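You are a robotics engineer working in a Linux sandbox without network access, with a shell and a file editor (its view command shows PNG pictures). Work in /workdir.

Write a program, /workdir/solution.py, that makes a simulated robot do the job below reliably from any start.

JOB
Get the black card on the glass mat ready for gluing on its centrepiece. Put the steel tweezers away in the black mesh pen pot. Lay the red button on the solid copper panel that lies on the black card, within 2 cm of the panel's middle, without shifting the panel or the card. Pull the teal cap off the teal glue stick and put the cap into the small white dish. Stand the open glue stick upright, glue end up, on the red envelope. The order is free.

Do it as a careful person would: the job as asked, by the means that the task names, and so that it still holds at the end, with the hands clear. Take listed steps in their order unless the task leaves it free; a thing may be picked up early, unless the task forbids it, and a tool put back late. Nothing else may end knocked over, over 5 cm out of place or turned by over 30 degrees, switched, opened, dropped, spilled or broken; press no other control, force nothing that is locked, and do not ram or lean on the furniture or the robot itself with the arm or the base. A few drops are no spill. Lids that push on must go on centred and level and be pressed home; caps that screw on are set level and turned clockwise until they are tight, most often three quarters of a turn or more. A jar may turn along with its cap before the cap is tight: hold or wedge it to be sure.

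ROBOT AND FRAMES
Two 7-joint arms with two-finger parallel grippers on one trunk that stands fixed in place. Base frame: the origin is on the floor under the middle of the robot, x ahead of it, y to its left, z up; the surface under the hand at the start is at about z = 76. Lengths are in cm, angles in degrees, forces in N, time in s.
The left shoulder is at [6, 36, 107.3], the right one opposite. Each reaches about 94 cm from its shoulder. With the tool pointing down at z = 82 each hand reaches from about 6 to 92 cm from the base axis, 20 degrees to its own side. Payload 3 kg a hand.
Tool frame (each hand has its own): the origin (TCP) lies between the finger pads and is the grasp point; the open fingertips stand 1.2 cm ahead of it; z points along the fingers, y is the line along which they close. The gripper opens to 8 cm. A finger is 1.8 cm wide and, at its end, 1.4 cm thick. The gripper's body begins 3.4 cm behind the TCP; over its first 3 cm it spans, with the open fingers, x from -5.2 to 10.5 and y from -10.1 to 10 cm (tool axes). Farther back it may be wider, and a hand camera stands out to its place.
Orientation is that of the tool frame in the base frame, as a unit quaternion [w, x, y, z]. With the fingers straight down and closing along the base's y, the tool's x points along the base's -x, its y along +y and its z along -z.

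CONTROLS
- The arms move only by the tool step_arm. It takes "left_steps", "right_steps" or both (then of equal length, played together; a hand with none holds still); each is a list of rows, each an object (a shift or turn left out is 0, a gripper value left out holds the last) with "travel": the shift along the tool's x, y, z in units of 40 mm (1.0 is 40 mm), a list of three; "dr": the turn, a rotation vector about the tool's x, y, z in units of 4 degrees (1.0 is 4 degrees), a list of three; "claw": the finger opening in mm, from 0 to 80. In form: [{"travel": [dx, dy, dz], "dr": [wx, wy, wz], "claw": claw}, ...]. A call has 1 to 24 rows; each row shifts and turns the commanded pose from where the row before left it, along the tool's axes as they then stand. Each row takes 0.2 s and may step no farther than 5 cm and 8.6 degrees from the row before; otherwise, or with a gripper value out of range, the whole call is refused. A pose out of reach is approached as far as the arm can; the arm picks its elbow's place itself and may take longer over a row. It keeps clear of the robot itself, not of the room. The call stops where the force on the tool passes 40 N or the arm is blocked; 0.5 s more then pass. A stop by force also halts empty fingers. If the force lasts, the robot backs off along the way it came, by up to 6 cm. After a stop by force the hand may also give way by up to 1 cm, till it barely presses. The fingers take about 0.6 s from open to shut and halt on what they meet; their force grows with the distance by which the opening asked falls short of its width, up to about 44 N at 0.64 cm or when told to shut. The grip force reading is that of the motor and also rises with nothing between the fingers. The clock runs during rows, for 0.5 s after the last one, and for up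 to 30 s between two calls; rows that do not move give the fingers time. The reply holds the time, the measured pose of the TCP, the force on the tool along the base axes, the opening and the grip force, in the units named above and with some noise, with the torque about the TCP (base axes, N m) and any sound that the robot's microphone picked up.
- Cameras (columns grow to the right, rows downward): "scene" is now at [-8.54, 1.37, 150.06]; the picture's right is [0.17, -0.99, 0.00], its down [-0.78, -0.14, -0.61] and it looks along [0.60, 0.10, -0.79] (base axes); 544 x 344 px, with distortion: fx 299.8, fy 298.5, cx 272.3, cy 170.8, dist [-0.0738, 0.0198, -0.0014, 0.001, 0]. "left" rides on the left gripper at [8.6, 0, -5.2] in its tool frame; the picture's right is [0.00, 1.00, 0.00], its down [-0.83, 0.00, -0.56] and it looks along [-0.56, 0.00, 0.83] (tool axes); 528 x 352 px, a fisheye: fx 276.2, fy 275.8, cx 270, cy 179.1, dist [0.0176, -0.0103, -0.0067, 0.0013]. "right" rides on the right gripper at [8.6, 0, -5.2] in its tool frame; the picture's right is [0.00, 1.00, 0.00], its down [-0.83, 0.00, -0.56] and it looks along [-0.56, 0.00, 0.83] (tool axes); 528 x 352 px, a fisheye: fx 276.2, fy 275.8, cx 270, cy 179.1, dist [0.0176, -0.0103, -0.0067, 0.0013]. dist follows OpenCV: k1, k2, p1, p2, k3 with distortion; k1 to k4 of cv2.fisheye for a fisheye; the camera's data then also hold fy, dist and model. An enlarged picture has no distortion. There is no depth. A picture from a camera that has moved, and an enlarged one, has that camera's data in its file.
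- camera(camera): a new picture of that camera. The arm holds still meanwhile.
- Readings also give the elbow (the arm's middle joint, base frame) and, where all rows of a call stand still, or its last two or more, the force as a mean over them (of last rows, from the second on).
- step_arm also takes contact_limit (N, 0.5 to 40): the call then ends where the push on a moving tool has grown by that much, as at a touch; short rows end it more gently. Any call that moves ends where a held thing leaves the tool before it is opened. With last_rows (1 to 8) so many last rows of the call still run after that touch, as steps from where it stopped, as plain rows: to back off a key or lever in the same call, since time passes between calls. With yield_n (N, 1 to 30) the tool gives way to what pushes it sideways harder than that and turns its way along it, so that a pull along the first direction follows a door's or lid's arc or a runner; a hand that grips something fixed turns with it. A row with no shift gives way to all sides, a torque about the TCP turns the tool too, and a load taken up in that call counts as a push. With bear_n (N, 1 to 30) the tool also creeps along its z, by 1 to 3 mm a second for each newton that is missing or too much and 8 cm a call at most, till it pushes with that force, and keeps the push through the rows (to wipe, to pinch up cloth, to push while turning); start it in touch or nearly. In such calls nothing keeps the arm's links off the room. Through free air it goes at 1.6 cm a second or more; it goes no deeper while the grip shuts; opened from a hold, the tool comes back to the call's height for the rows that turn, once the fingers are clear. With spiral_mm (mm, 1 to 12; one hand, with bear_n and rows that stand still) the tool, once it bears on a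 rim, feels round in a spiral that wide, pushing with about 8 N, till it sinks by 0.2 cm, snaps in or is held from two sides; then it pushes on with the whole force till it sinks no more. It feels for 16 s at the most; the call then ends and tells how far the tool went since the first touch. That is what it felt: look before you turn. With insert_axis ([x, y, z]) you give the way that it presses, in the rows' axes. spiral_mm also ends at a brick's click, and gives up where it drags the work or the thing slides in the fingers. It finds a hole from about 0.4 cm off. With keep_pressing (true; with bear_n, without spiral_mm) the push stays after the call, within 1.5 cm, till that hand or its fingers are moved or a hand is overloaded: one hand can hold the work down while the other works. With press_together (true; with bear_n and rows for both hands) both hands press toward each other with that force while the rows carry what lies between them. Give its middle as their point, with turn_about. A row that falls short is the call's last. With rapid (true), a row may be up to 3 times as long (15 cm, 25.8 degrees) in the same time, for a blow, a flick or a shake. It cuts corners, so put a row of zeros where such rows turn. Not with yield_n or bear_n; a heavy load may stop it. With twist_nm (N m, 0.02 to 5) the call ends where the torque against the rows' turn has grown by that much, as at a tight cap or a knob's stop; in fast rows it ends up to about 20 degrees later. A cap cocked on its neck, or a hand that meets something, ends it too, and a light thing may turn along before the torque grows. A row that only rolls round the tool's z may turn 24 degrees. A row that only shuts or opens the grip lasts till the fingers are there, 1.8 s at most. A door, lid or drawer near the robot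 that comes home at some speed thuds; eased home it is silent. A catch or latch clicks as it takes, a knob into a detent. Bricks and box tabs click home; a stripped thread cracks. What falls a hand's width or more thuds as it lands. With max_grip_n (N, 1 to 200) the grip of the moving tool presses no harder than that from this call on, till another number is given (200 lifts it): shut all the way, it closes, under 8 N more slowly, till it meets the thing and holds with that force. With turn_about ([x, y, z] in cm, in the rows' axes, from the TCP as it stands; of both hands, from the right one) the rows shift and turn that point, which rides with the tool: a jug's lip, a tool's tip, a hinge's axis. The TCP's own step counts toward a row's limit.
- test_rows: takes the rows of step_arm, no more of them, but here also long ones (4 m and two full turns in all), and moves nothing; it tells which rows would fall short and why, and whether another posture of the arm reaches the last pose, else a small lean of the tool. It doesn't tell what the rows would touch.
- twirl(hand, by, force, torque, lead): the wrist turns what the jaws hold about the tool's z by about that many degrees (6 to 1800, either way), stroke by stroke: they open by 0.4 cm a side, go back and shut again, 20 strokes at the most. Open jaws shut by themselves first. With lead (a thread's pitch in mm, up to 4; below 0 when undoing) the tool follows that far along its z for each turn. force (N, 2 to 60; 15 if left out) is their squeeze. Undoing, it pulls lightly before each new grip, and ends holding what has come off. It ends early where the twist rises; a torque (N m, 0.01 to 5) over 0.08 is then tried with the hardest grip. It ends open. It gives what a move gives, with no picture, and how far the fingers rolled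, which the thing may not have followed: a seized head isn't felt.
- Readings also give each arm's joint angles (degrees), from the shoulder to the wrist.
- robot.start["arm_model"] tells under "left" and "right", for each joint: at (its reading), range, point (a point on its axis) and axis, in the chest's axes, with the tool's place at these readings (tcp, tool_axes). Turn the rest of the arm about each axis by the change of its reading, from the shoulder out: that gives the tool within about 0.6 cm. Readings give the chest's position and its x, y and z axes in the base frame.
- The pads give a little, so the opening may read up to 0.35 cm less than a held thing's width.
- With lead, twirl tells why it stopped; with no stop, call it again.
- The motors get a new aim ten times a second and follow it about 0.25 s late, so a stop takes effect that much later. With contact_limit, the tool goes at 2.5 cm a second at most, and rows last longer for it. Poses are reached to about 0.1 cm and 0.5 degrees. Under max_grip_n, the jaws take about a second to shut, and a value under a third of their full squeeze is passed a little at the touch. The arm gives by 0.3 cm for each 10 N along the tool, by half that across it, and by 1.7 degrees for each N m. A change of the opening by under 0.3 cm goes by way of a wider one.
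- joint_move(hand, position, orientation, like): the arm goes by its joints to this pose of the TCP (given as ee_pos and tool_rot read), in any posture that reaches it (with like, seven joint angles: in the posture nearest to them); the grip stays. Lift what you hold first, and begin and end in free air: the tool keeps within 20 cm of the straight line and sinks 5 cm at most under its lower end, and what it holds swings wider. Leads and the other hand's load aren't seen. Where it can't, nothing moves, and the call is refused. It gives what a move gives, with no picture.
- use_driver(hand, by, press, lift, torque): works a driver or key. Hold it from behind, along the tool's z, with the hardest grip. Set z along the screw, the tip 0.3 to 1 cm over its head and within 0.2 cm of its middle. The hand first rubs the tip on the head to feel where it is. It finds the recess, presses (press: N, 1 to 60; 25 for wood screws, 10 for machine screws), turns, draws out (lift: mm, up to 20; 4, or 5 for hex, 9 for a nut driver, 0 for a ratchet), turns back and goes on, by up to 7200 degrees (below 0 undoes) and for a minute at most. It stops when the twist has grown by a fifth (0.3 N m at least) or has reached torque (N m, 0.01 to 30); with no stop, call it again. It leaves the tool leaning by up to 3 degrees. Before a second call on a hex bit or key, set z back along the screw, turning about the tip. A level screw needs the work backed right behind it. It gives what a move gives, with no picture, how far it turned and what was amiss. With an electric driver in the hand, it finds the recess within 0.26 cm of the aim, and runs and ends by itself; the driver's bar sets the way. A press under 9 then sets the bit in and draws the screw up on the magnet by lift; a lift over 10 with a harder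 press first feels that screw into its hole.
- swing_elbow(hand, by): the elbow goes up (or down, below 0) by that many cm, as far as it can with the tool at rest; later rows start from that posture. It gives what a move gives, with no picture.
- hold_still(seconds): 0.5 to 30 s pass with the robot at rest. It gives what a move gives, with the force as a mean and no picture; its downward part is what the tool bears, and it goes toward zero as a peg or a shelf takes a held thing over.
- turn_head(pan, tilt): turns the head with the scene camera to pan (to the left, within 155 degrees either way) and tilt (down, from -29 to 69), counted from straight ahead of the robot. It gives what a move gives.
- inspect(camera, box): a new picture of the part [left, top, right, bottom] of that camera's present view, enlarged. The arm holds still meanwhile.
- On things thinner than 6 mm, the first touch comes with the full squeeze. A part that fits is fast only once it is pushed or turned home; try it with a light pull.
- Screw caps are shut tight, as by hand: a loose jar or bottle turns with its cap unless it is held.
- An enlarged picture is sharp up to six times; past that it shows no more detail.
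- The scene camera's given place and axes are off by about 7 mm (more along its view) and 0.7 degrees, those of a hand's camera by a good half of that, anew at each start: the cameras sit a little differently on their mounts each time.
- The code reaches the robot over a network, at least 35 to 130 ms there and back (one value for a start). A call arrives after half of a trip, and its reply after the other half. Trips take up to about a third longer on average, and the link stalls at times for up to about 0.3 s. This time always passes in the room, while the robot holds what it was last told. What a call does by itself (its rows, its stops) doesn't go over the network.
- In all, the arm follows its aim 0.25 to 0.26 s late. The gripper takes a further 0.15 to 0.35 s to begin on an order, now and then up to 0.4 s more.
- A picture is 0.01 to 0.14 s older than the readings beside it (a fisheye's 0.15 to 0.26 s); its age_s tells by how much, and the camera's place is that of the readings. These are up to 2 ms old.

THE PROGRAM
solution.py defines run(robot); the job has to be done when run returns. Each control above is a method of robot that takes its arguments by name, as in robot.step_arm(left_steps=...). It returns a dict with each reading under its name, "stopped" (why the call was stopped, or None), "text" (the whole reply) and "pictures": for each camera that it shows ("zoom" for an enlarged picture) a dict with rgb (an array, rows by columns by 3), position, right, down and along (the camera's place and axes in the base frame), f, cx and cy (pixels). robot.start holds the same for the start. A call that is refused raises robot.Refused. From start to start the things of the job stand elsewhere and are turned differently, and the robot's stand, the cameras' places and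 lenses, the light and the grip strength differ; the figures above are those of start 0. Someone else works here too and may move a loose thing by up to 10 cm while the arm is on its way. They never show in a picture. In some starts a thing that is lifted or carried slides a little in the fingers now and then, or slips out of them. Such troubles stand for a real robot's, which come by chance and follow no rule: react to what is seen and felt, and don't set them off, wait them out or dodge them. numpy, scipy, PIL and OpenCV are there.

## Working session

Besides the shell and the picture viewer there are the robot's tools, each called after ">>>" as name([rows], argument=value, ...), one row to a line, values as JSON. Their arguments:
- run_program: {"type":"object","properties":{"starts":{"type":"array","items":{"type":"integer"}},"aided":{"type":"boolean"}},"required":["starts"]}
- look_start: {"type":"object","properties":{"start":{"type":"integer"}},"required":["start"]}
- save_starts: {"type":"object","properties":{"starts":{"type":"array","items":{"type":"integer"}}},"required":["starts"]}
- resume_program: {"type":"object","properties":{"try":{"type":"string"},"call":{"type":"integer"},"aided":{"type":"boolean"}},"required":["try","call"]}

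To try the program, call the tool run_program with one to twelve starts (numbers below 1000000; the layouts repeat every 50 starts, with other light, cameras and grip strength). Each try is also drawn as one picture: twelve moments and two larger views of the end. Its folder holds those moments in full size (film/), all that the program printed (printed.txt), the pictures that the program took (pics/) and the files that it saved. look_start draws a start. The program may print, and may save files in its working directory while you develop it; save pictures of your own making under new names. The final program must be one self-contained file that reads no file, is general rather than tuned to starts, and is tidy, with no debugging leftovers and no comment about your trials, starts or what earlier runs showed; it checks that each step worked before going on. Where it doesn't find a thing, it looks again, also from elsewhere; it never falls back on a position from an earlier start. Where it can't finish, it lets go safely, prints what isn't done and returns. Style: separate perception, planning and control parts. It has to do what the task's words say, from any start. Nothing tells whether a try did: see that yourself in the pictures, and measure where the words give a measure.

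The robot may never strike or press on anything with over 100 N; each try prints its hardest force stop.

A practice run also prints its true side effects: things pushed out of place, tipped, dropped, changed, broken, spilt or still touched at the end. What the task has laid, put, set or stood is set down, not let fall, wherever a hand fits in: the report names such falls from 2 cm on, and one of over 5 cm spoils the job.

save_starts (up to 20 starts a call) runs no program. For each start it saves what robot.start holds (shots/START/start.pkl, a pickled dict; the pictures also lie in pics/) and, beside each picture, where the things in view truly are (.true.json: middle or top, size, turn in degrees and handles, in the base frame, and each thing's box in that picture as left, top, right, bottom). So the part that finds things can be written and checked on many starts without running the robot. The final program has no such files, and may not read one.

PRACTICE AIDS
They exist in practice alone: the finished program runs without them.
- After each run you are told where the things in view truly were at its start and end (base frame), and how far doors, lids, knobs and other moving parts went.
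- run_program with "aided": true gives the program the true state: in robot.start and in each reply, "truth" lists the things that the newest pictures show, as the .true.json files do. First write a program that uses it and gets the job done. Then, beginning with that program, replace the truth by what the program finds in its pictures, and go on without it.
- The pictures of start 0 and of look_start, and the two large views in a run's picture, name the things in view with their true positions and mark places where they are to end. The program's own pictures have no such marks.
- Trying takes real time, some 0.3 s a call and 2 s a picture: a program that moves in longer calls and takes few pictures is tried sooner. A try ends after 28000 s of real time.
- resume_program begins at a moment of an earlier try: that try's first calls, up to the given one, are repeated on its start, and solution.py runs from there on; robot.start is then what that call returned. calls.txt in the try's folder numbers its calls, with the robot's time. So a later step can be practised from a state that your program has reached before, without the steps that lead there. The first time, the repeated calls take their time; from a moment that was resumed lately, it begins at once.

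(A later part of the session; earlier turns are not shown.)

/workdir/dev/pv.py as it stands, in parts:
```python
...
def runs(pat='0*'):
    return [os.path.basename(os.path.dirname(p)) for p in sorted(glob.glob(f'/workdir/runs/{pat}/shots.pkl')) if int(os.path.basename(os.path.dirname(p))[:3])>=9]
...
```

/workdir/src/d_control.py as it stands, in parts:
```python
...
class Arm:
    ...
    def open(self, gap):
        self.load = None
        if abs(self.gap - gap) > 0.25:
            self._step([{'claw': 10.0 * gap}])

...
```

>>> run_program(starts=[551,554,556,559,562,566,571,578], aided=true)

```text
start 551: the program ran to its end; ended at 626 s after 251 calls; force stops 0; side effects: none; picture: runs/038_start551/film.png
truly, at the start (base frame, cm): steel craft tweezers middle [81.6, -17.2, 76.8], turned -122.0 degrees; pen pot middle [48.3, 1.8, 80.9], turned 177.0 degrees; button middle [28.9, 9.5, 76.2], turned -86.0 degrees; copper spacer panel middle [63.7, 4.5, 76.6], turned -93.0 degrees; glue stick middle [50.0, -23.0, 80.3], turned -90.0 degrees; small dish middle [66.1, -20.1, 77.7], turned -33.0 degrees; red envelope middle [43.0, 22.7, 76.0], turned 15.0 degrees; glue stick cap middle [50.0, -23.0, 84.1], turned -90.0 degrees; white background panel middle [66.5, -35.0, 76.0], turned -92.0 degrees; cream greeting label middle [75.5, -33.5, 76.0], turned -87.0 degrees; cream card base middle [62.5, -50.5, 76.0], turned -88.0 degrees; kraft gift tag middle [75.5, -43.5, 76.0], turned -94.0 degrees; red ink pad lid middle [85.0, -34.0, 77.4], turned -90.0 degrees; red gel pen cap middle [44.7, 1.4, 86.7], turned 177.0 degrees; copper art deco frame middle [64.6, -5.4, 76.5], turned -95.0 degrees; tweezer leg middle [81.8, -16.8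, 77.1], turned to -0.0 degrees (shut 0.0, open 4.0)
truly, at the end (base frame, cm): steel craft tweezers middle [49.3, 0.7, 81.4], turned -143.0 degrees; pen pot middle [48.3, 1.8, 80.9], turned 177.0 degrees; button middle [63.5, 4.5, 76.8], turned -123.0 degrees; copper spacer panel middle [63.7, 4.5, 76.6], turned -93.0 degrees; glue stick middle [42.7, 22.6, 80.4], turned 60.0 degrees; small dish middle [66.1, -20.1, 77.7], turned -33.0 degrees; red envelope middle [43.0, 22.7, 76.0], turned 15.0 degrees; craft glue bottle middle [47.7, -67.0, 77.5], turned -90.0 degrees; cream card base middle [62.5, -50.5, 76.0], turned -88.0 degrees; ruler middle [56.5, 77.0, 76.1], turned -89.0 degrees; white insert paper middle [64.0, -70.5, 76.0]; sliding press bed middle [74.4, 55.0, 81.3], slid to 0.0 (shut 0.0, open 17.0); white background panel middle [66.5, -35.0, 76.0], turned -92.0 degrees
truly, parts that move: tweezer leg turns from 0 (shut) to 4 (open) degrees: -0 at the start, -0 to -0 on the way, -0 at the end; sliding press bed slides from 0 (shut) to 170 (open) mm: 0 at the start, 0 to 0 on the way, 0 at the end
[32] holding the button
[43] set the button down
[55] holding the tweezers
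[61] ~~ tweezers in right off [-0.47  0.01  0.05] tilt 49
[62] ~~ tweezers in right off [-0.47  0.01  0.05] tilt 49
[70] heard thud
[70] setback: the tweezers slipped out of the fingers
[90] ~~ survey: tweezers seen [53.52 28.39 76.28] true [53.2, 27.9, 76.4]
[100] holding the tweezers
[122] set the tweezers down
[129] !! forced slide lift
[132] !! gap 2.37 2.42
[133] holding the stick
[141] ~~ stick in right off [-1.34  0.08  1.57] tilt 0
[142] ~~ stick in right off [-1.34  0.08  1.57] tilt 0
[149] setback: the right hand did not get there (stopped in row 5 (right hand): the held thing left the tool; the commanded pose is now the measured one)
[153] ~~ stick in left off [-2.   -0.03  0.53] tilt 1
[155] ~~ stick in left off [-2.02  0.04  0.64] tilt 1
[155] things have changed on the way to the envelope; planning anew
[158] ~~ stick in left off [-2.06  0.03  0.55] tilt 1
[160] ~~ stick in left off [-2.09  0.    0.58] tilt 1
[160] things have changed on the way to the envelope; planning anew
[163] ~~ stick in left off [-2.03  0.    0.57] tilt 1
[165] ~~ stick in left off [-2.07 -0.05  0.52] tilt 1
[169] set the stick down
[177] holding the stick
[189] pulled the cap off
[189] !! believed higher by -0.6 stick
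[195] ~~ stick in right off [ 0.58  0.01 -0.33] tilt 0
[197] ~~ stick in right off [ 0.59 -0.07 -0.29] tilt 0
[202] set the stick down
[202] !! believed higher by 0.8 cap
[202] setback: no way to reach it clear of other things
[202] setback: no way to reach it clear of other things
[202] setback: no way to reach it clear of other things
[202] setback: no way to reach it clear of other things
[212] set the cap down
[220] holding the cap
[229] set the cap down
[251] done: the button on the middle of the copper panel
[251] done: the tweezers in the pen pot
[251] done: the open glue stick upright on the envelope
[251] done: the cap in the dish
[251] cpu 196.5

start 554: the program ran to its end; ended at 391 s after 162 calls; force stops 1, the hardest at 40 N; side effects: none; picture: runs/038_start554/film.png
truly, at the start (base frame, cm): steel craft tweezers middle [76.6, -12.1, 76.8], turned -122.0 degrees; pen pot middle [44.1, -5.1, 80.9], turned 135.0 degrees; button middle [35.5, 0.4, 76.2], turned -74.0 degrees; copper spacer panel middle [58.7, 9.5, 76.6], turned -93.0 degrees; glue stick middle [45.0, -18.0, 80.3], turned -90.0 degrees; small dish middle [63.9, -15.0, 77.7], turned -4.0 degrees; red envelope middle [40.0, 22.5, 76.0], turned 107.0 degrees; glue stick cap middle [45.0, -18.0, 84.1], turned -90.0 degrees; red gel pen cap middle [41.2, -3.0, 86.7], turned 135.0 degrees; yellow gel pen cap middle [41.9, -2.2, 86.8], turned 135.0 degrees; red gel pen middle [43.2, -5.0, 82.3], turned 135.0 degrees; yellow gel pen middle [44.0, -4.2, 82.3], turned 135.0 degrees; clear glue cap middle [72.7, 21.1, 78.1], turned -90.0 degrees; white background panel middle [61.5, -30.0, 76.0], turned -92.0 degrees; black card panel middle [58.7, 9.7, 76.5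], turned -94.0 degrees; glass craft mat middle [69.1, 9.7, 76.2], turned -90.0 degrees
truly, at the end (base frame, cm): steel craft tweezers middle [45.6, -5.6, 81.4], turned 71.0 degrees; pen pot middle [44.2, -5.1, 80.9], turned 136.0 degrees; button middle [58.7, 9.4, 76.8], turned -60.0 degrees; copper spacer panel middle [58.7, 9.5, 76.6], turned -93.0 degrees; glue stick middle [40.4, 22.8, 80.4], turned -148.0 degrees; small dish middle [63.9, -15.0, 77.7], turned -4.0 degrees; red envelope middle [40.0, 22.5, 76.0], turned 107.0 degrees; craft glue bottle middle [42.7, -62.0, 77.5], turned -90.0 degrees; cream card base middle [57.5, -45.5, 76.0], turned -88.0 degrees; white insert paper middle [59.0, -65.5, 76.0]; sliding press bed middle [69.4, 60.0, 81.3], slid to 0.0 (shut 0.0, open 17.0); ruler middle [51.5, 82.0, 76.1], turned -89.0 degrees; white background panel middle [61.5, -30.0, 76.0], turned -92.0 degrees; press crank middle [77.0, 56.8, 85.1], turned to 0.0 degrees (shut 0.0, open 360.0); kraft gift tag middle [70.5, -38.5, 76.0], turned -94.0 degrees
truly, parts that move: sliding press bed slides from 0 (shut) to 170 (open) mm: 0 at the start, 0 to 0 on the way, 0 at the end; press crank turns from 0 (shut) to 360 (open) degrees: 0 at the start, 0 to 0 on the way, 0 at the end; tweezer leg turns from 0 (shut) to 4 (open) degrees: -0 at the start, -0 to 0.1 on the way, -0 at the end
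[31] holding the button
[41] set the button down
[57] holding the tweezers
[81] set the tweezers down
[90] !! forced slide lift
[93] !! gap 2.27 2.34
[95] ~~ stick in right off [-1.62  0.04  1.47] tilt 0
[98] setback: the stick slid in the fingers
[106] holding the stick
[119] pulled the cap off
[119] !! believed higher by -0.7 stick
[121] ~~ stick in left off [ 0.69 -0.08 -0.3 ] tilt 0
[123] ~~ stick in left off [ 0.74 -0.01 -0.31] tilt 0
[128] set the stick down
[128] !! believed higher by -1.2 cap
[132] ~~ cap in right off [ 0.92 -0.07 -0.79] tilt 0
[134] ~~ cap in right off [ 0.99 -0.03 -0.77] tilt 0
[139] set the cap down
[162] done: the button on the middle of the copper panel
[162] done: the tweezers in the pen pot
[162] done: the open glue stick upright on the envelope
[162] done: the cap in the dish
[162] cpu 105.4

start 556: the program ran to its end; ended at 496 s after 202 calls; force stops 0; side effects: right lamp head was changed; picture: runs/038_start556/film.png
truly, at the start (base frame, cm): steel craft tweezers middle [76.6, -7.2, 76.8], turned -122.0 degrees; pen pot middle [33.8, -8.7, 80.9], turned -49.0 degrees; button middle [46.4, 27.5, 76.2], turned 148.0 degrees; copper spacer panel middle [58.7, 14.5, 76.6], turned -93.0 degrees; glue stick middle [45.0, -13.0, 80.3], turned -90.0 degrees; small dish middle [55.0, -7.2, 77.7], turned 89.0 degrees; red envelope middle [30.2, 23.6, 76.0], turned -81.0 degrees; glue stick cap middle [45.0, -13.0, 84.1], turned -90.0 degrees; red gel pen cap middle [36.5, -11.0, 86.7], turned -49.0 degrees; yellow gel pen cap middle [35.7, -11.7, 86.8], turned -49.0 degrees; white background panel middle [61.5, -25.0, 76.0], turned -92.0 degrees; cream greeting label middle [70.5, -23.5, 76.0], turned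 -87.0 degrees; red gel pen middle [34.7, -8.9, 82.3], turned -49.0 degrees; yellow gel pen middle [33.9, -9.6, 82.3], turned -49.0 degrees; tweezer leg middle [76.8, -6.8, 77.1], turned to -0.0 degrees (shut 0.0, open 4.0); copper art deco frame middle [59.6, 4.6, 76.5], turned -95.0 degrees
truly, at the end (base frame, cm): steel craft tweezers middle [36.2, -8.8, 82.1], turned 114.0 degrees; pen pot middle [33.8, -8.7, 80.9], turned -49.0 degrees; button middle [58.6, 14.5, 76.8], turned 101.0 degrees; copper spacer panel middle [58.7, 14.5, 76.6], turned -93.0 degrees; glue stick middle [30.1, 23.4, 80.4], turned 16.0 degrees; small dish middle [55.0, -7.2, 77.7], turned 89.0 degrees; red envelope middle [30.2, 23.6, 76.0], turned -81.0 degrees; craft glue bottle middle [42.7, -57.0, 77.5], turned -90.0 degrees; white insert paper middle [59.0, -60.5, 76.0]; cream card base middle [57.5, -40.5, 76.0], turned -88.0 degrees; sliding press bed middle [69.4, 65.0, 81.3], slid to 0.0 (shut 0.0, open 17.0); ruler middle [51.5, 87.0, 76.1], turned -89.0 degrees; yellow gel pen cap middle [35.7, -11.8, 86.7], turned -49.0 degrees; press crank middle [77.0, 61.8, 85.1], turned to 0.0 degrees (shut 0.0, open 360.0); red gel pen cap middle [36.5, -11.1, 86.7], turned -49.0 degrees
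truly, parts that move: tweezer leg turns from 0 (shut) to 4 (open) degrees: -0 at the start, -0 to -0 on the way, -0 at the end; sliding press bed slides from 0 (shut) to 170 (open) mm: 0 at the start, 0 to 0 on the way, 0 at the end; press crank turns from 0 (shut) to 360 (open) degrees: 0 at the start, 0 to 0 on the way, 0 at the end
[2] setback: the right arm was stopped (stopped (right hand): the arm was blocked (hand on something outside); the commanded pose is now the measured one)
[3] setback: the right arm was stopped (stopped (right hand): the arm was blocked (hand on something outside); the commanded pose is now the measured one)
[4] setback: the right arm was stopped (stopped (right hand): the arm was blocked (hand on something outside); the commanded pose is now the measured one)
[5] setback: the right arm was stopped (stopped (right hand): the arm was blocked (hand on something outside); the commanded pose is now the measured one)
[6] setback: the right arm was stopped (stopped (right hand): the arm was blocked; the commanded pose is now the measured one)
[7] setback: the right arm was stopped (stopped (right hand): the arm was blocked (hand on something outside); the commanded pose is now the measured one)
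[33] things have changed on the way to the button; planning anew
[42] holding the button
[52] set the button down
[67] holding the tweezers
[92] set the tweezers down
[101] !! forced slide meet
[104] !! gap 2.32 2.38
[105] holding the stick
[107] ~~ stick in right off [-1.27  0.41  1.8 ] tilt 5
[113] set the stick down
[113] setback: the stick slid in the fingers
[121] holding the stick
[133] pulled the cap off
[133] !! believed higher by 1.0 stick
[133] setback: no way to reach it clear of other things
[133] setback: no way to reach it clear of other things
[133] setback: no way to reach it clear of other things
[133] setback: no way to reach it clear of other things
[145] ~~ cap in right off [ 0.47 -0.06  0.38] tilt 46
[145] set the stick down
[145] !! believed higher by -0.9 cap
[150] ~~ cap in right off [ 1.1  -0.13 -0.29] tilt 1
[152] ~~ cap in right off [ 1.18 -0.05 -0.34] tilt 1
[157] set the cap down
[170] holding the stick
[179] set the stick down
[202] done: the button on the middle of the copper panel
[202] done: the tweezers in the pen pot
[202] done: the open glue stick upright on the envelope
[202] done: the cap in the dish
[202] cpu 153.6

start 559: the program ran to its end; ended at 776 s after 321 calls; force stops 0; side effects: none; picture: runs/038_start559/film.png
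truly, at the start (base frame, cm): steel craft tweezers middle [71.6, -7.2, 76.8], turned -122.0 degrees; pen pot middle [29.5, -13.5, 80.9], turned 22.0 degrees; button middle [42.0, 16.5, 76.2], turned 93.0 degrees; copper spacer panel middle [53.7, 14.5, 76.6], turned -93.0 degrees; glue stick middle [40.0, -13.0, 80.3], turned -90.0 degrees; small dish middle [51.4, -8.3, 77.7], turned 143.0 degrees; red envelope middle [28.3, 25.8, 76.0], turned 59.0 degrees; glue stick cap middle [40.0, -13.0, 84.1], turned -90.0 degrees; yellow gel pen cap middle [33.0, -12.6, 86.8], turned 22.0 degrees; red gel pen cap middle [32.6, -11.6, 86.7], turned 23.0 degrees; yellow gel pen middle [30.4, -13.7, 82.3], turned 22.0 degrees; red gel pen middle [30.0, -12.7, 82.3], turned 23.0 degrees; short lamp head middle [65.8, -22.5, 133.6], turned to 0.0 degrees (shut -60.0, open 60.0); white background panel middle [56.5, -25.0, 76.0], turned -92.0 degrees; black card panel middle [53.7, 14.7, 76.5], turned -94.0 degrees; long lamp head middle [70.3, 45.1, 133.6], turned to 0.0 degrees (shut -60.0, open 60.0)
truly, at the end (base frame, cm): steel craft tweezers middle [30.9, -16.0, 82.4], turned 130.0 degrees; pen pot middle [29.4, -13.6, 80.9], turned 23.0 degrees; button middle [53.7, 14.6, 76.8], turned 78.0 degrees; copper spacer panel middle [53.7, 14.5, 76.6], turned -93.0 degrees; glue stick middle [28.6, 25.7, 80.4], turned 66.0 degrees; small dish middle [51.4, -8.3, 77.7], turned 143.0 degrees; red envelope middle [28.3, 25.8, 76.0], turned 59.0 degrees; craft glue bottle middle [37.7, -57.0, 77.5], turned -90.0 degrees; white insert paper middle [54.0, -60.5, 76.0]; cream card base middle [52.5, -40.5, 76.0], turned -88.0 degrees; sliding press bed middle [64.4, 65.0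, 81.3], slid to 0.0 (shut 0.0, open 17.0); press crank middle [72.0, 61.8, 85.1], turned to 0.0 degrees (shut 0.0, open 360.0); lid middle [73.0, -57.0, 81.5], turned -90.0 degrees; ruler middle [46.5, 87.0, 76.1], turned -89.0 degrees; tweezer leg middle [31.1, -15.8, 82.8], turned to -0.0 degrees (shut 0.0, open 4.0); white background panel middle [56.5, -25.0, 76.0], turned -92.0 degrees
truly, parts that move: short lamp head turns from -60 (shut) to 60 (open) degrees: 0 at the start, 0 to 0 on the way, 0 at the end; long lamp head turns from -60 (shut) to 60 (open) degrees: 0 at the start, 0 to 0 on the way, 0 at the end; sliding press bed slides from 0 (shut) to 170 (open) mm: 0 at the start, 0 to 0 on the way, 0 at the end; press crank turns from 0 (shut) to 360 (open) degrees: 0 at the start, 0 to 0 on the way, 0 at the end; tweezer leg turns from 0 (shut) to 4 (open) degrees: -0 at the start, -0 to 0.2 on the way, -0 at the end
[30] holding the button
[40] set the button down
[52] holding the tweezers
[81] set the tweezers down
[92] setback: the stick slipped out of the fingers
[93] setback: the right arm was stopped (stopped (right hand): the held thing left the tool; the commanded pose is now the measured one)
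[122] setback: the stick slipped out of the fingers
[152] holding the stick
[153] !! forced slip [ 39.3 -12.6  85.5]
[155] setback: the stick slipped out of the fingers
[185] ~~ look: stick seen [35.22 -8.5  77.25] true [34.5, -7.6, 77.3]
[185] things have changed on the way to the stick; planning anew
[191] things have changed on the way to the stick; planning anew
[198] ~~ look: stick seen [35.16 -8.48 77.25] true [34.5, -7.6, 77.3]
[198] things have changed on the way to the stick; planning anew
[204] things have changed on the way to the stick; planning anew
[211] ~~ look: stick seen [35.23 -8.46 77.25] true [34.5, -7.6, 77.3]
[211] things have changed on the way to the stick; planning anew
[212] setback: could not get lined up with the stick
[222] things have changed on the way to the stick; planning anew
[233] ~~ look: stick seen [35.17 -8.38 77.25] true [34.5, -7.6, 77.3]
[233] things have changed on the way to the stick; planning anew
[238] ~~ look: stick seen [35.17 -8.42 77.25] true [34.5, -7.6, 77.3]
[241] holding the stick
[250] set the stick down
[260] holding the stick
[273] pulled the cap off
[273] !! believed higher by -0.5 stick
[279] ~~ stick in right off [ 0.52  0.01 -0.2 ] tilt 0
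[281] ~~ stick in right off [ 0.5   0.04 -0.29] tilt 0
[286] set the stick down
[286] !! believed higher by -0.3 cap
[291] ~~ cap in left off [0.72 0.11 0.15] tilt 1
[293] ~~ cap in left off [0.67 0.02 0.21] tilt 1
[298] set the cap down
[321] done: the button on the middle of the copper panel
[321] done: the tweezers in the pen pot
[321] done: the open glue stick upright on the envelope
[321] done: the cap in the dish
[321] cpu 248.6

start 562: the program ran to its end; ended at 1009 s after 375 calls; force stops 0; side effects: none; picture: runs/038_start562/film.png
truly, at the start (base frame, cm): steel craft tweezers middle [71.6, -12.2, 76.8], turned -122.0 degrees; pen pot middle [22.0, 1.0, 80.9], turned 75.0 degrees; button middle [22.5, 8.7, 76.2], turned 98.0 degrees; copper spacer panel middle [53.7, 9.5, 76.6], turned -93.0 degrees; glue stick middle [40.0, -18.0, 80.3], turned -90.0 degrees; small dish middle [55.2, -12.8, 77.7], turned -55.0 degrees; red envelope middle [36.9, 18.7, 76.0], turned -96.0 degrees; glue stick cap middle [40.0, -18.0, 84.1], turned -90.0 degrees; black card panel middle [53.7, 9.7, 76.5], turned -94.0 degrees; clear glue cap middle [67.7, 21.1, 78.1], turned -90.0 degrees; glass craft mat middle [64.1, 9.7, 76.2], turned -90.0 degrees; yellow gel pen cap middle [23.4, 4.3, 86.8], turned 75.0 degrees; copper art deco frame middle [54.6, -0.4, 76.5], turned -95.0 degrees; red gel pen cap middle [22.4, 4.6, 86.7], turned 75.0 degrees; copper tree base middle [73.0, 16.0, 76.6], turned -63.0 degrees; white background panel middle [56.5, -30.0, 76.0], turned -92.0 degrees
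truly, at the end (base frame, cm): steel craft tweezers middle [59.4, 20.1, 77.1], turned 42.0 degrees; pen pot middle [22.0, 1.0, 80.9], turned 75.0 degrees; button middle [53.8, 9.5, 76.8], turned 10.0 degrees; copper spacer panel middle [53.7, 9.5, 76.6], turned -94.0 degrees; glue stick middle [37.2, 18.8, 80.4], turned 178.0 degrees; small dish middle [55.2, -12.8, 77.7], turned -55.0 degrees; red envelope middle [36.9, 18.7, 76.0], turned -96.0 degrees; craft glue bottle middle [37.7, -62.0, 77.5], turned -90.0 degrees; cream card base middle [52.5, -45.5, 76.0], turned -88.0 degrees; white insert paper middle [54.0, -65.5, 76.0]; sliding press bed middle [64.4, 60.0, 81.3], slid to 0.0 (shut 0.0, open 17.0); ruler middle [46.5, 82.0, 76.1], turned -89.0 degrees; press crank middle [72.0, 56.8, 85.1], turned to 0.0 degrees (shut 0.0, open 360.0); white background panel middle [56.5, -30.0, 76.0], turned -92.0 degrees; red mounting card middle [60.0, 76.5, 76.0], turned -96.0 degrees; kraft gift tag middle [65.5, -38.5, 76.0], turned -94.0 degrees
truly, parts that move: sliding press bed slides from 0 (shut) to 170 (open) mm: 0 at the start, 0 to 0 on the way, 0 at the end; press crank turns from 0 (shut) to 360 (open) degrees: 0 at the start, 0 to 0 on the way, 0 at the end; tweezer leg turns from 0 (shut) to 4 (open) degrees: -0 at the start, -0 to 0.2 on the way, -0 at the end
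[28] things have changed on the way to the button; planning anew
[37] holding the button
[47] set the button down
[59] holding the tweezers
[74] heard thud
[74] setback: the tweezers slipped out of the fingers
[119] ~~ survey: tweezers seen [60.67 21.   76.78] true [59.4, 20.1, 77.1]
[125] setback: the tweezers is not in sight
[169] ~~ survey: tweezers seen [60.81 21.05 76.78] true [59.4, 20.1, 77.1]
[176] !! forced slide lift
[179] !! gap 2.28 2.34
[181] ~~ stick in right off [-1.63  0.03  1.51] tilt 0
[184] setback: the stick slid in the fingers
[192] holding the stick
[204] pulled the cap off
[204] !! believed higher by -0.3 stick
[208] ~~ stick in left off [ 0.4  -0.03 -0.09] tilt 0
[213] set the stick down
[213] !! believed higher by -0.6 cap
[218] ~~ cap in right off [ 0.36  0.   -0.47] tilt 1
[220] ~~ cap in right off [ 0.38 -0.   -0.52] tilt 1
[225] set the cap down
[232] setback: the tweezers is not in sight
[252] ~~ survey: tweezers seen [60.64 20.78 76.78] true [59.4, 20.1, 77.1]
[257] setback: the tweezers is not in sight
[276] ~~ survey: tweezers seen [60.72 20.95 76.78] true [59.4, 20.1, 77.1]
[281] setback: the tweezers is not in sight
[300] ~~ survey: tweezers seen [60.63 20.84 76.78] true [59.4, 20.1, 77.1]
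[305] setback: the tweezers is not in sight
[349] ~~ survey: tweezers seen [60.76 21.05 76.78] true [59.4, 20.1, 77.1]
[355] setback: the tweezers is not in sight
[374] ~~ survey: tweezers seen [60.73 20.89 76.78] true [59.4, 20.1, 77.1]
[375] done: the button on the middle of the copper panel
[375] NOT done: the tweezers in the pen pot
[375] done: the open glue stick upright on the envelope
[375] done: the cap in the dish
[375] cpu 544.9

start 566: the program ran to its end; ended at 540 s after 218 calls; force stops 0; side effects: none; picture: runs/038_start566/film.png
truly, at the start (base frame, cm): steel craft tweezers middle [71.6, -7.1, 76.8], turned -122.0 degrees; pen pot middle [29.5, -18.1, 80.9], turned 53.0 degrees; button middle [25.6, 29.9, 76.2], turned 54.0 degrees; copper spacer panel middle [53.7, 14.5, 76.6], turned -93.0 degrees; glue stick middle [40.0, -13.0, 80.3], turned -90.0 degrees; small dish middle [56.5, -8.9, 77.7], turned -133.0 degrees; red envelope middle [31.8, 19.2, 76.0], turned -11.0 degrees; glue stick cap middle [40.0, -13.0, 84.1], turned -90.0 degrees; yellow gel pen cap middle [32.1, -15.6, 86.8], turned 53.0 degrees; red gel pen cap middle [31.2, -14.9, 86.7], turned 53.0 degrees; yellow gel pen middle [30.4, -17.9, 82.3], turned 53.0 degrees; red gel pen middle [29.5, -17.2, 82.3], turned 53.0 degrees; clear glue cap middle [67.7, 26.1, 78.1], turned -90.0 degrees; white background panel middle [56.5, -25.0, 76.0], turned -92.0 degrees; copper offcut middle [71.3, 35.5, 76.6], turned 70.0 degrees; copper offcut middle [73.2, 36.6, 76.5], turned 90.0 degrees
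truly, at the end (base frame, cm): steel craft tweezers middle [30.0, -19.7, 81.5], turned 16.0 degrees; pen pot middle [29.5, -18.1, 80.9], turned 53.0 degrees; button middle [53.5, 14.4, 76.8], turned -6.0 degrees; copper spacer panel middle [53.7, 14.5, 76.6], turned -93.0 degrees; glue stick middle [31.7, 19.0, 80.4], turned -148.0 degrees; small dish middle [56.5, -8.9, 77.7], turned -133.0 degrees; red envelope middle [31.8, 19.3, 76.0], turned -11.0 degrees; craft glue bottle middle [37.7, -57.0, 77.5], turned -90.0 degrees; white insert paper middle [54.0, -60.5, 76.0]; cream card base middle [52.5, -40.5, 76.0], turned -88.0 degrees; sliding press bed middle [64.4, 65.0, 81.3], slid to 0.0 (shut 0.0, open 17.0); tweezer leg middle [29.6, -19.5, 81.8], turned to -0.0 degrees (shut 0.0, open 4.0); press crank middle [72.0, 61.8, 85.1], turned to 0.0 degrees (shut 0.0, open 360.0); yellow gel pen middle [30.3, -17.8, 82.2], turned 51.0 degrees; yellow gel pen cap middle [32.0, -15.5, 86.7], turned 51.0 degrees; lid middle [73.0, -57.0, 81.5], turned -90.0 degrees
truly, parts that move: sliding press bed slides from 0 (shut) to 170 (open) mm: 0 at the start, 0 to 0 on the way, 0 at the end; press crank turns from 0 (shut) to 360 (open) degrees: 0 at the start, 0 to 0 on the way, 0 at the end; tweezer leg turns from 0 (shut) to 4 (open) degrees: -0 at the start, -0 to 0.1 on the way, -0 at the end
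[23] REFUSED joint_move it found no way there; nothing moved
[31] holding the button
[41] set the button down
[53] holding the tweezers
[80] set the tweezers down
[87] !! forced slide meet
[90] !! gap 2.28 2.34
[91] holding the stick
[93] ~~ stick in left off [-1.42 -0.08  1.55] tilt 0
[99] set the stick down
[99] setback: the stick slid in the fingers
[107] holding the stick
[108] setback: the stick slipped out of the fingers
[130] REFUSED joint_move it found no way there; nothing moved
[137] holding the stick
[152] pulled the cap off
[152] !! believed higher by 2.1 stick
[164] set the stick down
[164] !! believed higher by 0.3 cap
[176] set the cap down
[188] holding the stick
[197] set the stick down
[218] done: the button on the middle of the copper panel
[218] done: the tweezers in the pen pot
[218] done: the open glue stick upright on the envelope
[218] done: the cap in the dish
[218] cpu 185.7

start 571: the program ran to its end; ended at 653 s after 251 calls; force stops 0; side effects: none; picture: runs/038_start571/film.png
truly, at the start (base frame, cm): steel craft tweezers middle [71.6, -12.2, 76.8], turned -122.0 degrees; pen pot middle [38.8, 12.5, 80.9], turned 73.0 degrees; button middle [40.5, 29.5, 76.2], turned -174.0 degrees; copper spacer panel middle [53.7, 9.5, 76.6], turned -93.0 degrees; glue stick middle [40.0, -18.0, 80.3], turned -90.0 degrees; small dish middle [51.3, -14.8, 77.7], turned 71.0 degrees; red envelope middle [27.2, -2.8, 76.0], turned -151.0 degrees; yellow gel pen cap middle [40.4, 15.7, 86.8], turned 73.0 degrees; red gel pen cap middle [39.4, 16.1, 86.7], turned 73.0 degrees; glue stick cap middle [40.0, -18.0, 84.1], turned -90.0 degrees; yellow gel pen middle [39.5, 13.0, 82.3], turned 73.0 degrees; red gel pen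 middle [38.5, 13.3, 82.3], turned 73.0 degrees; white background panel middle [56.5, -30.0, 76.0], turned -92.0 degrees; clear glue cap middle [67.7, 21.1, 78.1], turned -90.0 degrees; black card panel middle [53.7, 9.7, 76.5], turned -94.0 degrees; cream greeting label middle [65.5, -28.5, 76.0], turned -87.0 degrees
truly, at the end (base frame, cm): steel craft tweezers middle [38.3, 10.8, 81.6], turned -19.0 degrees; pen pot middle [38.8, 12.5, 80.9], turned 73.0 degrees; button middle [53.7, 9.7, 76.8], turned 171.0 degrees; copper spacer panel middle [53.7, 9.5, 76.6], turned -94.0 degrees; glue stick middle [27.2, -2.8, 80.4], turned -69.0 degrees; small dish middle [51.3, -14.8, 77.7], turned 71.0 degrees; red envelope middle [27.2, -2.8, 76.0], turned -151.0 degrees; craft glue bottle middle [37.7, -62.0, 77.5], turned -90.0 degrees; cream card base middle [52.5, -45.5, 76.0], turned -88.0 degrees; white insert paper middle [54.0, -65.5, 76.0]; sliding press bed middle [64.4, 60.0, 81.3], slid to 0.0 (shut 0.0, open 17.0); ruler middle [46.5, 82.0, 76.1], turned -89.0 degrees; press crank middle [72.0, 56.8, 85.1], turned to 0.0 degrees (shut 0.0, open 360.0); white background panel middle [56.5, -30.0, 76.0], turned -92.0 degrees; red gel pen cap middle [39.4, 16.1, 86.7], turned 73.0 degrees; yellow gel pen cap middle [40.3, 15.8, 86.7], turned 72.0 degrees
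truly, parts that move: sliding press bed slides from 0 (shut) to 170 (open) mm: 0 at the start, 0 to 0 on the way, 0 at the end; press crank turns from 0 (shut) to 360 (open) degrees: 0 at the start, 0 to 0 on the way, 0 at the end; tweezer leg turns from 0 (shut) to 4 (open) degrees: -0 at the start, -0 to -0 on the way, -0 at the end
[31] holding the button
[41] set the button down
[49] things have changed on the way to the tweezers; planning anew
[58] holding the tweezers
[82] set the tweezers down
[92] holding the stick
[93] !! forced slip [ 37.1 -18.2  86.9]
[94] heard thud
[95] setback: the stick slipped out of the fingers
[117] ~~ survey: stick seen [ 44.23 -42.72  77.25] true [44.3, -42.2, 77.3]
[124] ~~ look: stick seen [ 43.78 -42.15  77.25] true [44.3, -42.2, 77.3]
[127] holding the stick
[132] ~~ stick in right off [ 0.4  -0.03 -0.33] tilt 1
[134] ~~ stick in right off [ 0.41  0.01 -0.22] tilt 1
[139] set the stick down
[147] holding the stick
[160] pulled the cap off
[160] !! believed higher by 0.9 stick
[166] setback: the stick slipped out of the fingers
[193] ~~ survey: stick seen [ 28.31 -23.5   77.25] true [28.2, -24.2, 77.3]
[193] !! believed higher by -0.8 cap
[196] ~~ cap in right off [ 0.84  0.08 -0.49] tilt 0
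[198] ~~ cap in right off [ 0.82 -0.   -0.52] tilt 0
[203] set the cap down
[209] things have changed on the way to the stick; planning anew
[213] ~~ look: stick seen [ 27.73 -24.61  77.25] true [28.2, -24.2, 77.3]
[216] holding the stick
[221] ~~ stick in right off [ 0.5   0.01 -0.24] tilt 1
[223] ~~ stick in right off [ 0.5  -0.04 -0.35] tilt 1
[228] set the stick down
[251] done: the button on the middle of the copper panel
[251] done: the tweezers in the pen pot
[251] done: the open glue stick upright on the envelope
[251] done: the cap in the dish
[251] cpu 266.3

start 578: the program ran to its end; ended at 444 s after 187 calls; force stops 0; side effects: none; picture: runs/038_start578/film.png
truly, at the start (base frame, cm): steel craft tweezers middle [71.6, -2.1, 76.8], turned -122.0 degrees; pen pot middle [31.2, -16.2, 80.9], turned 13.0 degrees; button middle [39.5, 18.7, 76.2], turned 157.0 degrees; copper spacer panel middle [53.7, 19.5, 76.6], turned -93.0 degrees; glue stick middle [40.0, -8.0, 80.3], turned -90.0 degrees; small dish middle [55.3, -3.2, 77.7], turned -170.0 degrees; red envelope middle [31.3, 4.3, 76.0], turned 177.0 degrees; yellow gel pen cap middle [34.8, -15.9, 86.8], turned 13.0 degrees; red gel pen cap middle [34.6, -14.9, 86.7], turned 13.0 degrees; glue stick cap middle [40.0, -8.0, 84.1], turned -90.0 degrees; yellow gel pen middle [32.0, -16.6, 82.3], turned 13.0 degrees; red gel pen middle [31.8, -15.5, 82.3], turned 13.0 degrees; clear glue cap middle [67.7, 31.1, 78.1], turned -90.0 degrees; black card panel middle [53.7, 19.7, 76.5], turned -94.0 degrees; glass craft mat middle [64.1, 19.7, 76.2], turned -90.0 degrees; copper tree base middle [73.0, 26.0, 76.6], turned -63.0 degrees
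truly, at the end (base frame, cm): steel craft tweezers middle [31.0, -14.6, 81.9], turned 151.0 degrees; pen pot middle [31.2, -16.2, 80.9], turned 13.0 degrees; button middle [53.6, 19.4, 76.8], turned 127.0 degrees; copper spacer panel middle [53.7, 19.5, 76.6], turned -93.0 degrees; glue stick middle [31.2, 4.4, 80.4], turned 83.0 degrees; small dish middle [55.3, -3.2, 77.7], turned -170.0 degrees; red envelope middle [31.3, 4.3, 76.0], turned 177.0 degrees; craft glue bottle middle [37.7, -52.0, 77.5], turned -90.0 degrees; white insert paper middle [54.0, -55.5, 76.0]; cream card base middle [52.5, -35.5, 76.0], turned -88.0 degrees; sliding press bed middle [64.4, 70.0, 81.3], slid to 0.0 (shut 0.0, open 17.0); yellow gel pen cap middle [34.8, -16.0, 86.7], turned 13.0 degrees; press crank middle [72.0, 66.8, 85.1], turned to 0.0 degrees (shut 0.0, open 360.0); red gel pen cap middle [34.6, -15.0, 86.7], turned 16.0 degrees; lid middle [73.0, -52.0, 81.5], turned -90.0 degrees; yellow gel pen middle [32.0, -16.6, 82.2], turned 13.0 degrees
truly, parts that move: sliding press bed slides from 0 (shut) to 170 (open) mm: 0 at the start, 0 to 0 on the way, 0 at the end; press crank turns from 0 (shut) to 360 (open) degrees: 0 at the start, 0 to 0 on the way, 0 at the end; tweezer leg turns from 0 (shut) to 4 (open) degrees: -0 at the start, -0 to 0.1 on the way, -0 at the end
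[30] holding the button
[40] set the button down
[52] holding the tweezers
[79] set the tweezers down
[86] !! forced slide lift
[89] !! gap 2.27 2.35
[91] ~~ stick in left off [-1.41 -0.01  1.5 ] tilt 0
[94] setback: the stick slid in the fingers
[102] holding the stick
[116] pulled the cap off
[116] !! believed higher by 0.6 stick
[116] setback: no way to reach it clear of other things
[116] setback: no way to reach it clear of other things
[116] setback: no way to reach it clear of other things
[116] setback: no way to reach it clear of other things
[128] set the stick down
[128] !! believed higher by 0.3 cap
[141] set the cap down
[152] holding the stick
[164] set the stick down
[187] done: the button on the middle of the copper panel
[187] done: the tweezers in the pen pot
[187] done: the open glue stick upright on the envelope
[187] done: the cap in the dish
[187] cpu 133.3
```

```bash
cd /workdir && head -12 runs/038_start556/calls.log | cut -c1-260; grep -n "40 N\|passed" runs/038_start554/calls.log | cut -c1-300; grep -v locate runs/038_start554/calls.log | sed -n '93,99p' | cut -c1-300; ls runs/038_start556 runs/038_start556/film; grep -il lamp runs/*/printed.txt | head; dev/py - <<'E'
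from pv import *
for run in runs('0[23]*'):
    l=open(f'runs/{run}/calls.log').readlines()[:3]
    if any('stopped' in x for x in l): print(run,l)
E
```

```text
1 t=1.8 step_arm work>survey>tour>move left [60.02, 30.94, 99.15] gap 8.01 F [0.0, 0.0, 0.6] J [5, 4, 0, 125, 0, 50, 5]  
2 t=2.9 joint_move swing>travel><genexpr>>swing right [57.32, -18.4, 106.21] gap 7.97 F [0.0, -0.2, 0.1] J [16, 0, 3, 120, 0, 60, 19] stopped (right hand): the arm was blocked (hand on something outside); the commanded pose is now the measured one 
3 t=3.9 joint_move swing>travel><genexpr>>swing right [57.05, -18.78, 106.08] gap 7.97 F [-1.0, 0.1, 0.9] J [16, -1, 3, 121, 0, 60, 18] stopped (right hand): the arm was blocked (hand on something outside); the commanded pose is now the measured one 
4 t=4.9 joint_move swing>travel><genexpr>>swing right [56.82, -19.18, 105.97] gap 7.97 F [-0.5, -0.6, 1.4] J [16, -1, 3, 121, -1, 60, 17] stopped (right hand): the arm was blocked (hand on something outside); the commanded pose is now the measured one 
5 t=5.9 joint_move swing>travel><genexpr>>swing right [56.35, -20.46, 105.45] gap 7.97 F [0.2, 0.3, 0.1] J [15, -2, 2, 123, -1, 60, 15] stopped (right hand): the arm was blocked (hand on something outside); the commanded pose is now the measured one 
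6 t=6.9 joint_move swing>travel><genexpr>>swing right [56.04, -22.26, 105.1] gap 7.97 F [0.0, 0.3, 0.4] J [14, -3, 2, 125, -1, 59, 14] stopped (right hand): the arm was blocked; the commanded pose is now the measured one 
7 t=7.9 joint_move swing>travel><genexpr>>swing right [55.92, -23.15, 104.88] gap 7.97 F [-0.4, -0.4, 0.0] J [14, -3, 1, 126, -2, 59, 13] stopped (right hand): the arm was blocked (hand on something outside); the commanded pose is now the measured one 
8 t=9.2 joint_move swing>travel><genexpr>>swing right [48.78, -42.71, 101.98] gap 7.97 F [0.7, 0.2, -0.1] J [-5, -16, -3, 144, -3, 53, -8]  
9 t=10.7 joint_move swing>travel><genexpr>>swing right [35.96, -54.03, 99.98] gap 7.97 F [0.8, 0.3, -0.5] J [-24, -30, -8, 160, -5, 51, -27]  
10 t=11.8 joint_move tour>travel><genexpr>>swing left [52.99, 21.96, 99.01] gap 8.01 F [0.0, 0.9, 0.6] J [11, -4, 6, 136, 0, 48, 16]  
11 t=11.8 camera work>survey>tour>take
12 t=13.8 joint_move tour>travel><genexpr>>swing left [35.97, 22.0, 98.97] gap 8.01 F [-0.4, -0.3, 0.2] J [15, -34, 11, 164, 8, 50, 19]  
46:29 t=84.2 step_arm work>pick>feel_down>creep left [35.64, 0.3, 77.38] gap 4.21 F [0.5, 0.4, 1.1] J [32, 25, 14, 148, -7, -2, -24] stopped in row 11 (left hand): the force on the tool passed its limit at 40 N (the readings are from after the stop); the commanded pose is now the measured one 
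93 t=225.1 step_arm _run_code>work>pick>_grip right [44.96, -17.95, 86.74] gap 2.27 F [0.4, 0.1, -0.9] J [8, 22, 8, 123, 19, 76, 20]  
94 t=226.9 step_arm work>pick>retreat>move right [45.05, -17.95, 94.42] gap 2.27 F [-0.5, -0.2, -0.8] J [7, 14, 8, 122, 20, 86, 22]  
95 t=226.9 camera _barely>barely_holds>hangs_low>take | stick in right: off [-1.62  0.04  1.47] tilt 0
96 t=231.4 step_arm work>pick>let_go>creep right [44.93, -17.88, 86.74] gap 2.27 F [0.2, -0.5, 0.8] J [8, 22, 8, 123, 19, 76, 20] stopped in row 17 (right hand): the force on the tool changed by as much as was asked; the commanded pose now lies on the row's line, as far along as the tool got 
97 t=232.4 step_arm pick>let_go>back_off>open right [45.04, -17.92, 86.73] gap 4.17 F [-0.3, -1.0, 0.2] J [8, 22, 8, 123, 19, 76, 20]  
98 t=234.4 step_arm let_go>back_off>retreat>move right [48.43, -18.9, 93.2] gap 4.17 F [-0.8, 0.0, 0.1] J [7, 19, 7, 115, 18, 87, 21]  
99 t=241.8 step_arm work>pick>home_in>open right [48.43, -18.89, 93.17] gap 4.98 F [-0.4, 0.6, -0.2] J [7, 19, 7, 115, 18, 87, 21]  
runs/038_start556:
calls.log
calls.txt
film
film.png
pics
printed.txt
shots.pkl
solution.py

runs/038_start556/film:
00_0s.png
01_17s.png
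02_71s.png
03_91s.png
04_115s.png
05_151s.png
06_195s.png
07_233s.png
08_295s.png
09_349s.png
10_436s.png
11_496s.png
038_start556 ['1 t=1.8 step_arm work>survey>tour>move left [60.02, 30.94, 99.15] gap 8.01 F [0.0, 0.0, 0.6] J [5, 4, 0, 125, 0, 50, 5]  \n', '2 t=2.9 joint_move swing>travel><genexpr>>swing right [57.32, -18.4, 106.21] gap 7.97 F [0.0, -0.2, 0.1] J [16, 0, 3, 120, 0, 60, 19] stopped (right hand): the arm was blocked (hand on something outside); the commanded pose is now the measured one \n', '3 t=3.9 joint_move swing>travel><genexpr>>swing right [57.05, -18.78, 106.08] gap 7.97 F [-1.0, 0.1, 0.9] J [16, -1, 3, 121, 0, 60, 18] stopped (right hand): the arm was blocked (hand on something outside); the commanded pose is now the measured one \n']
```

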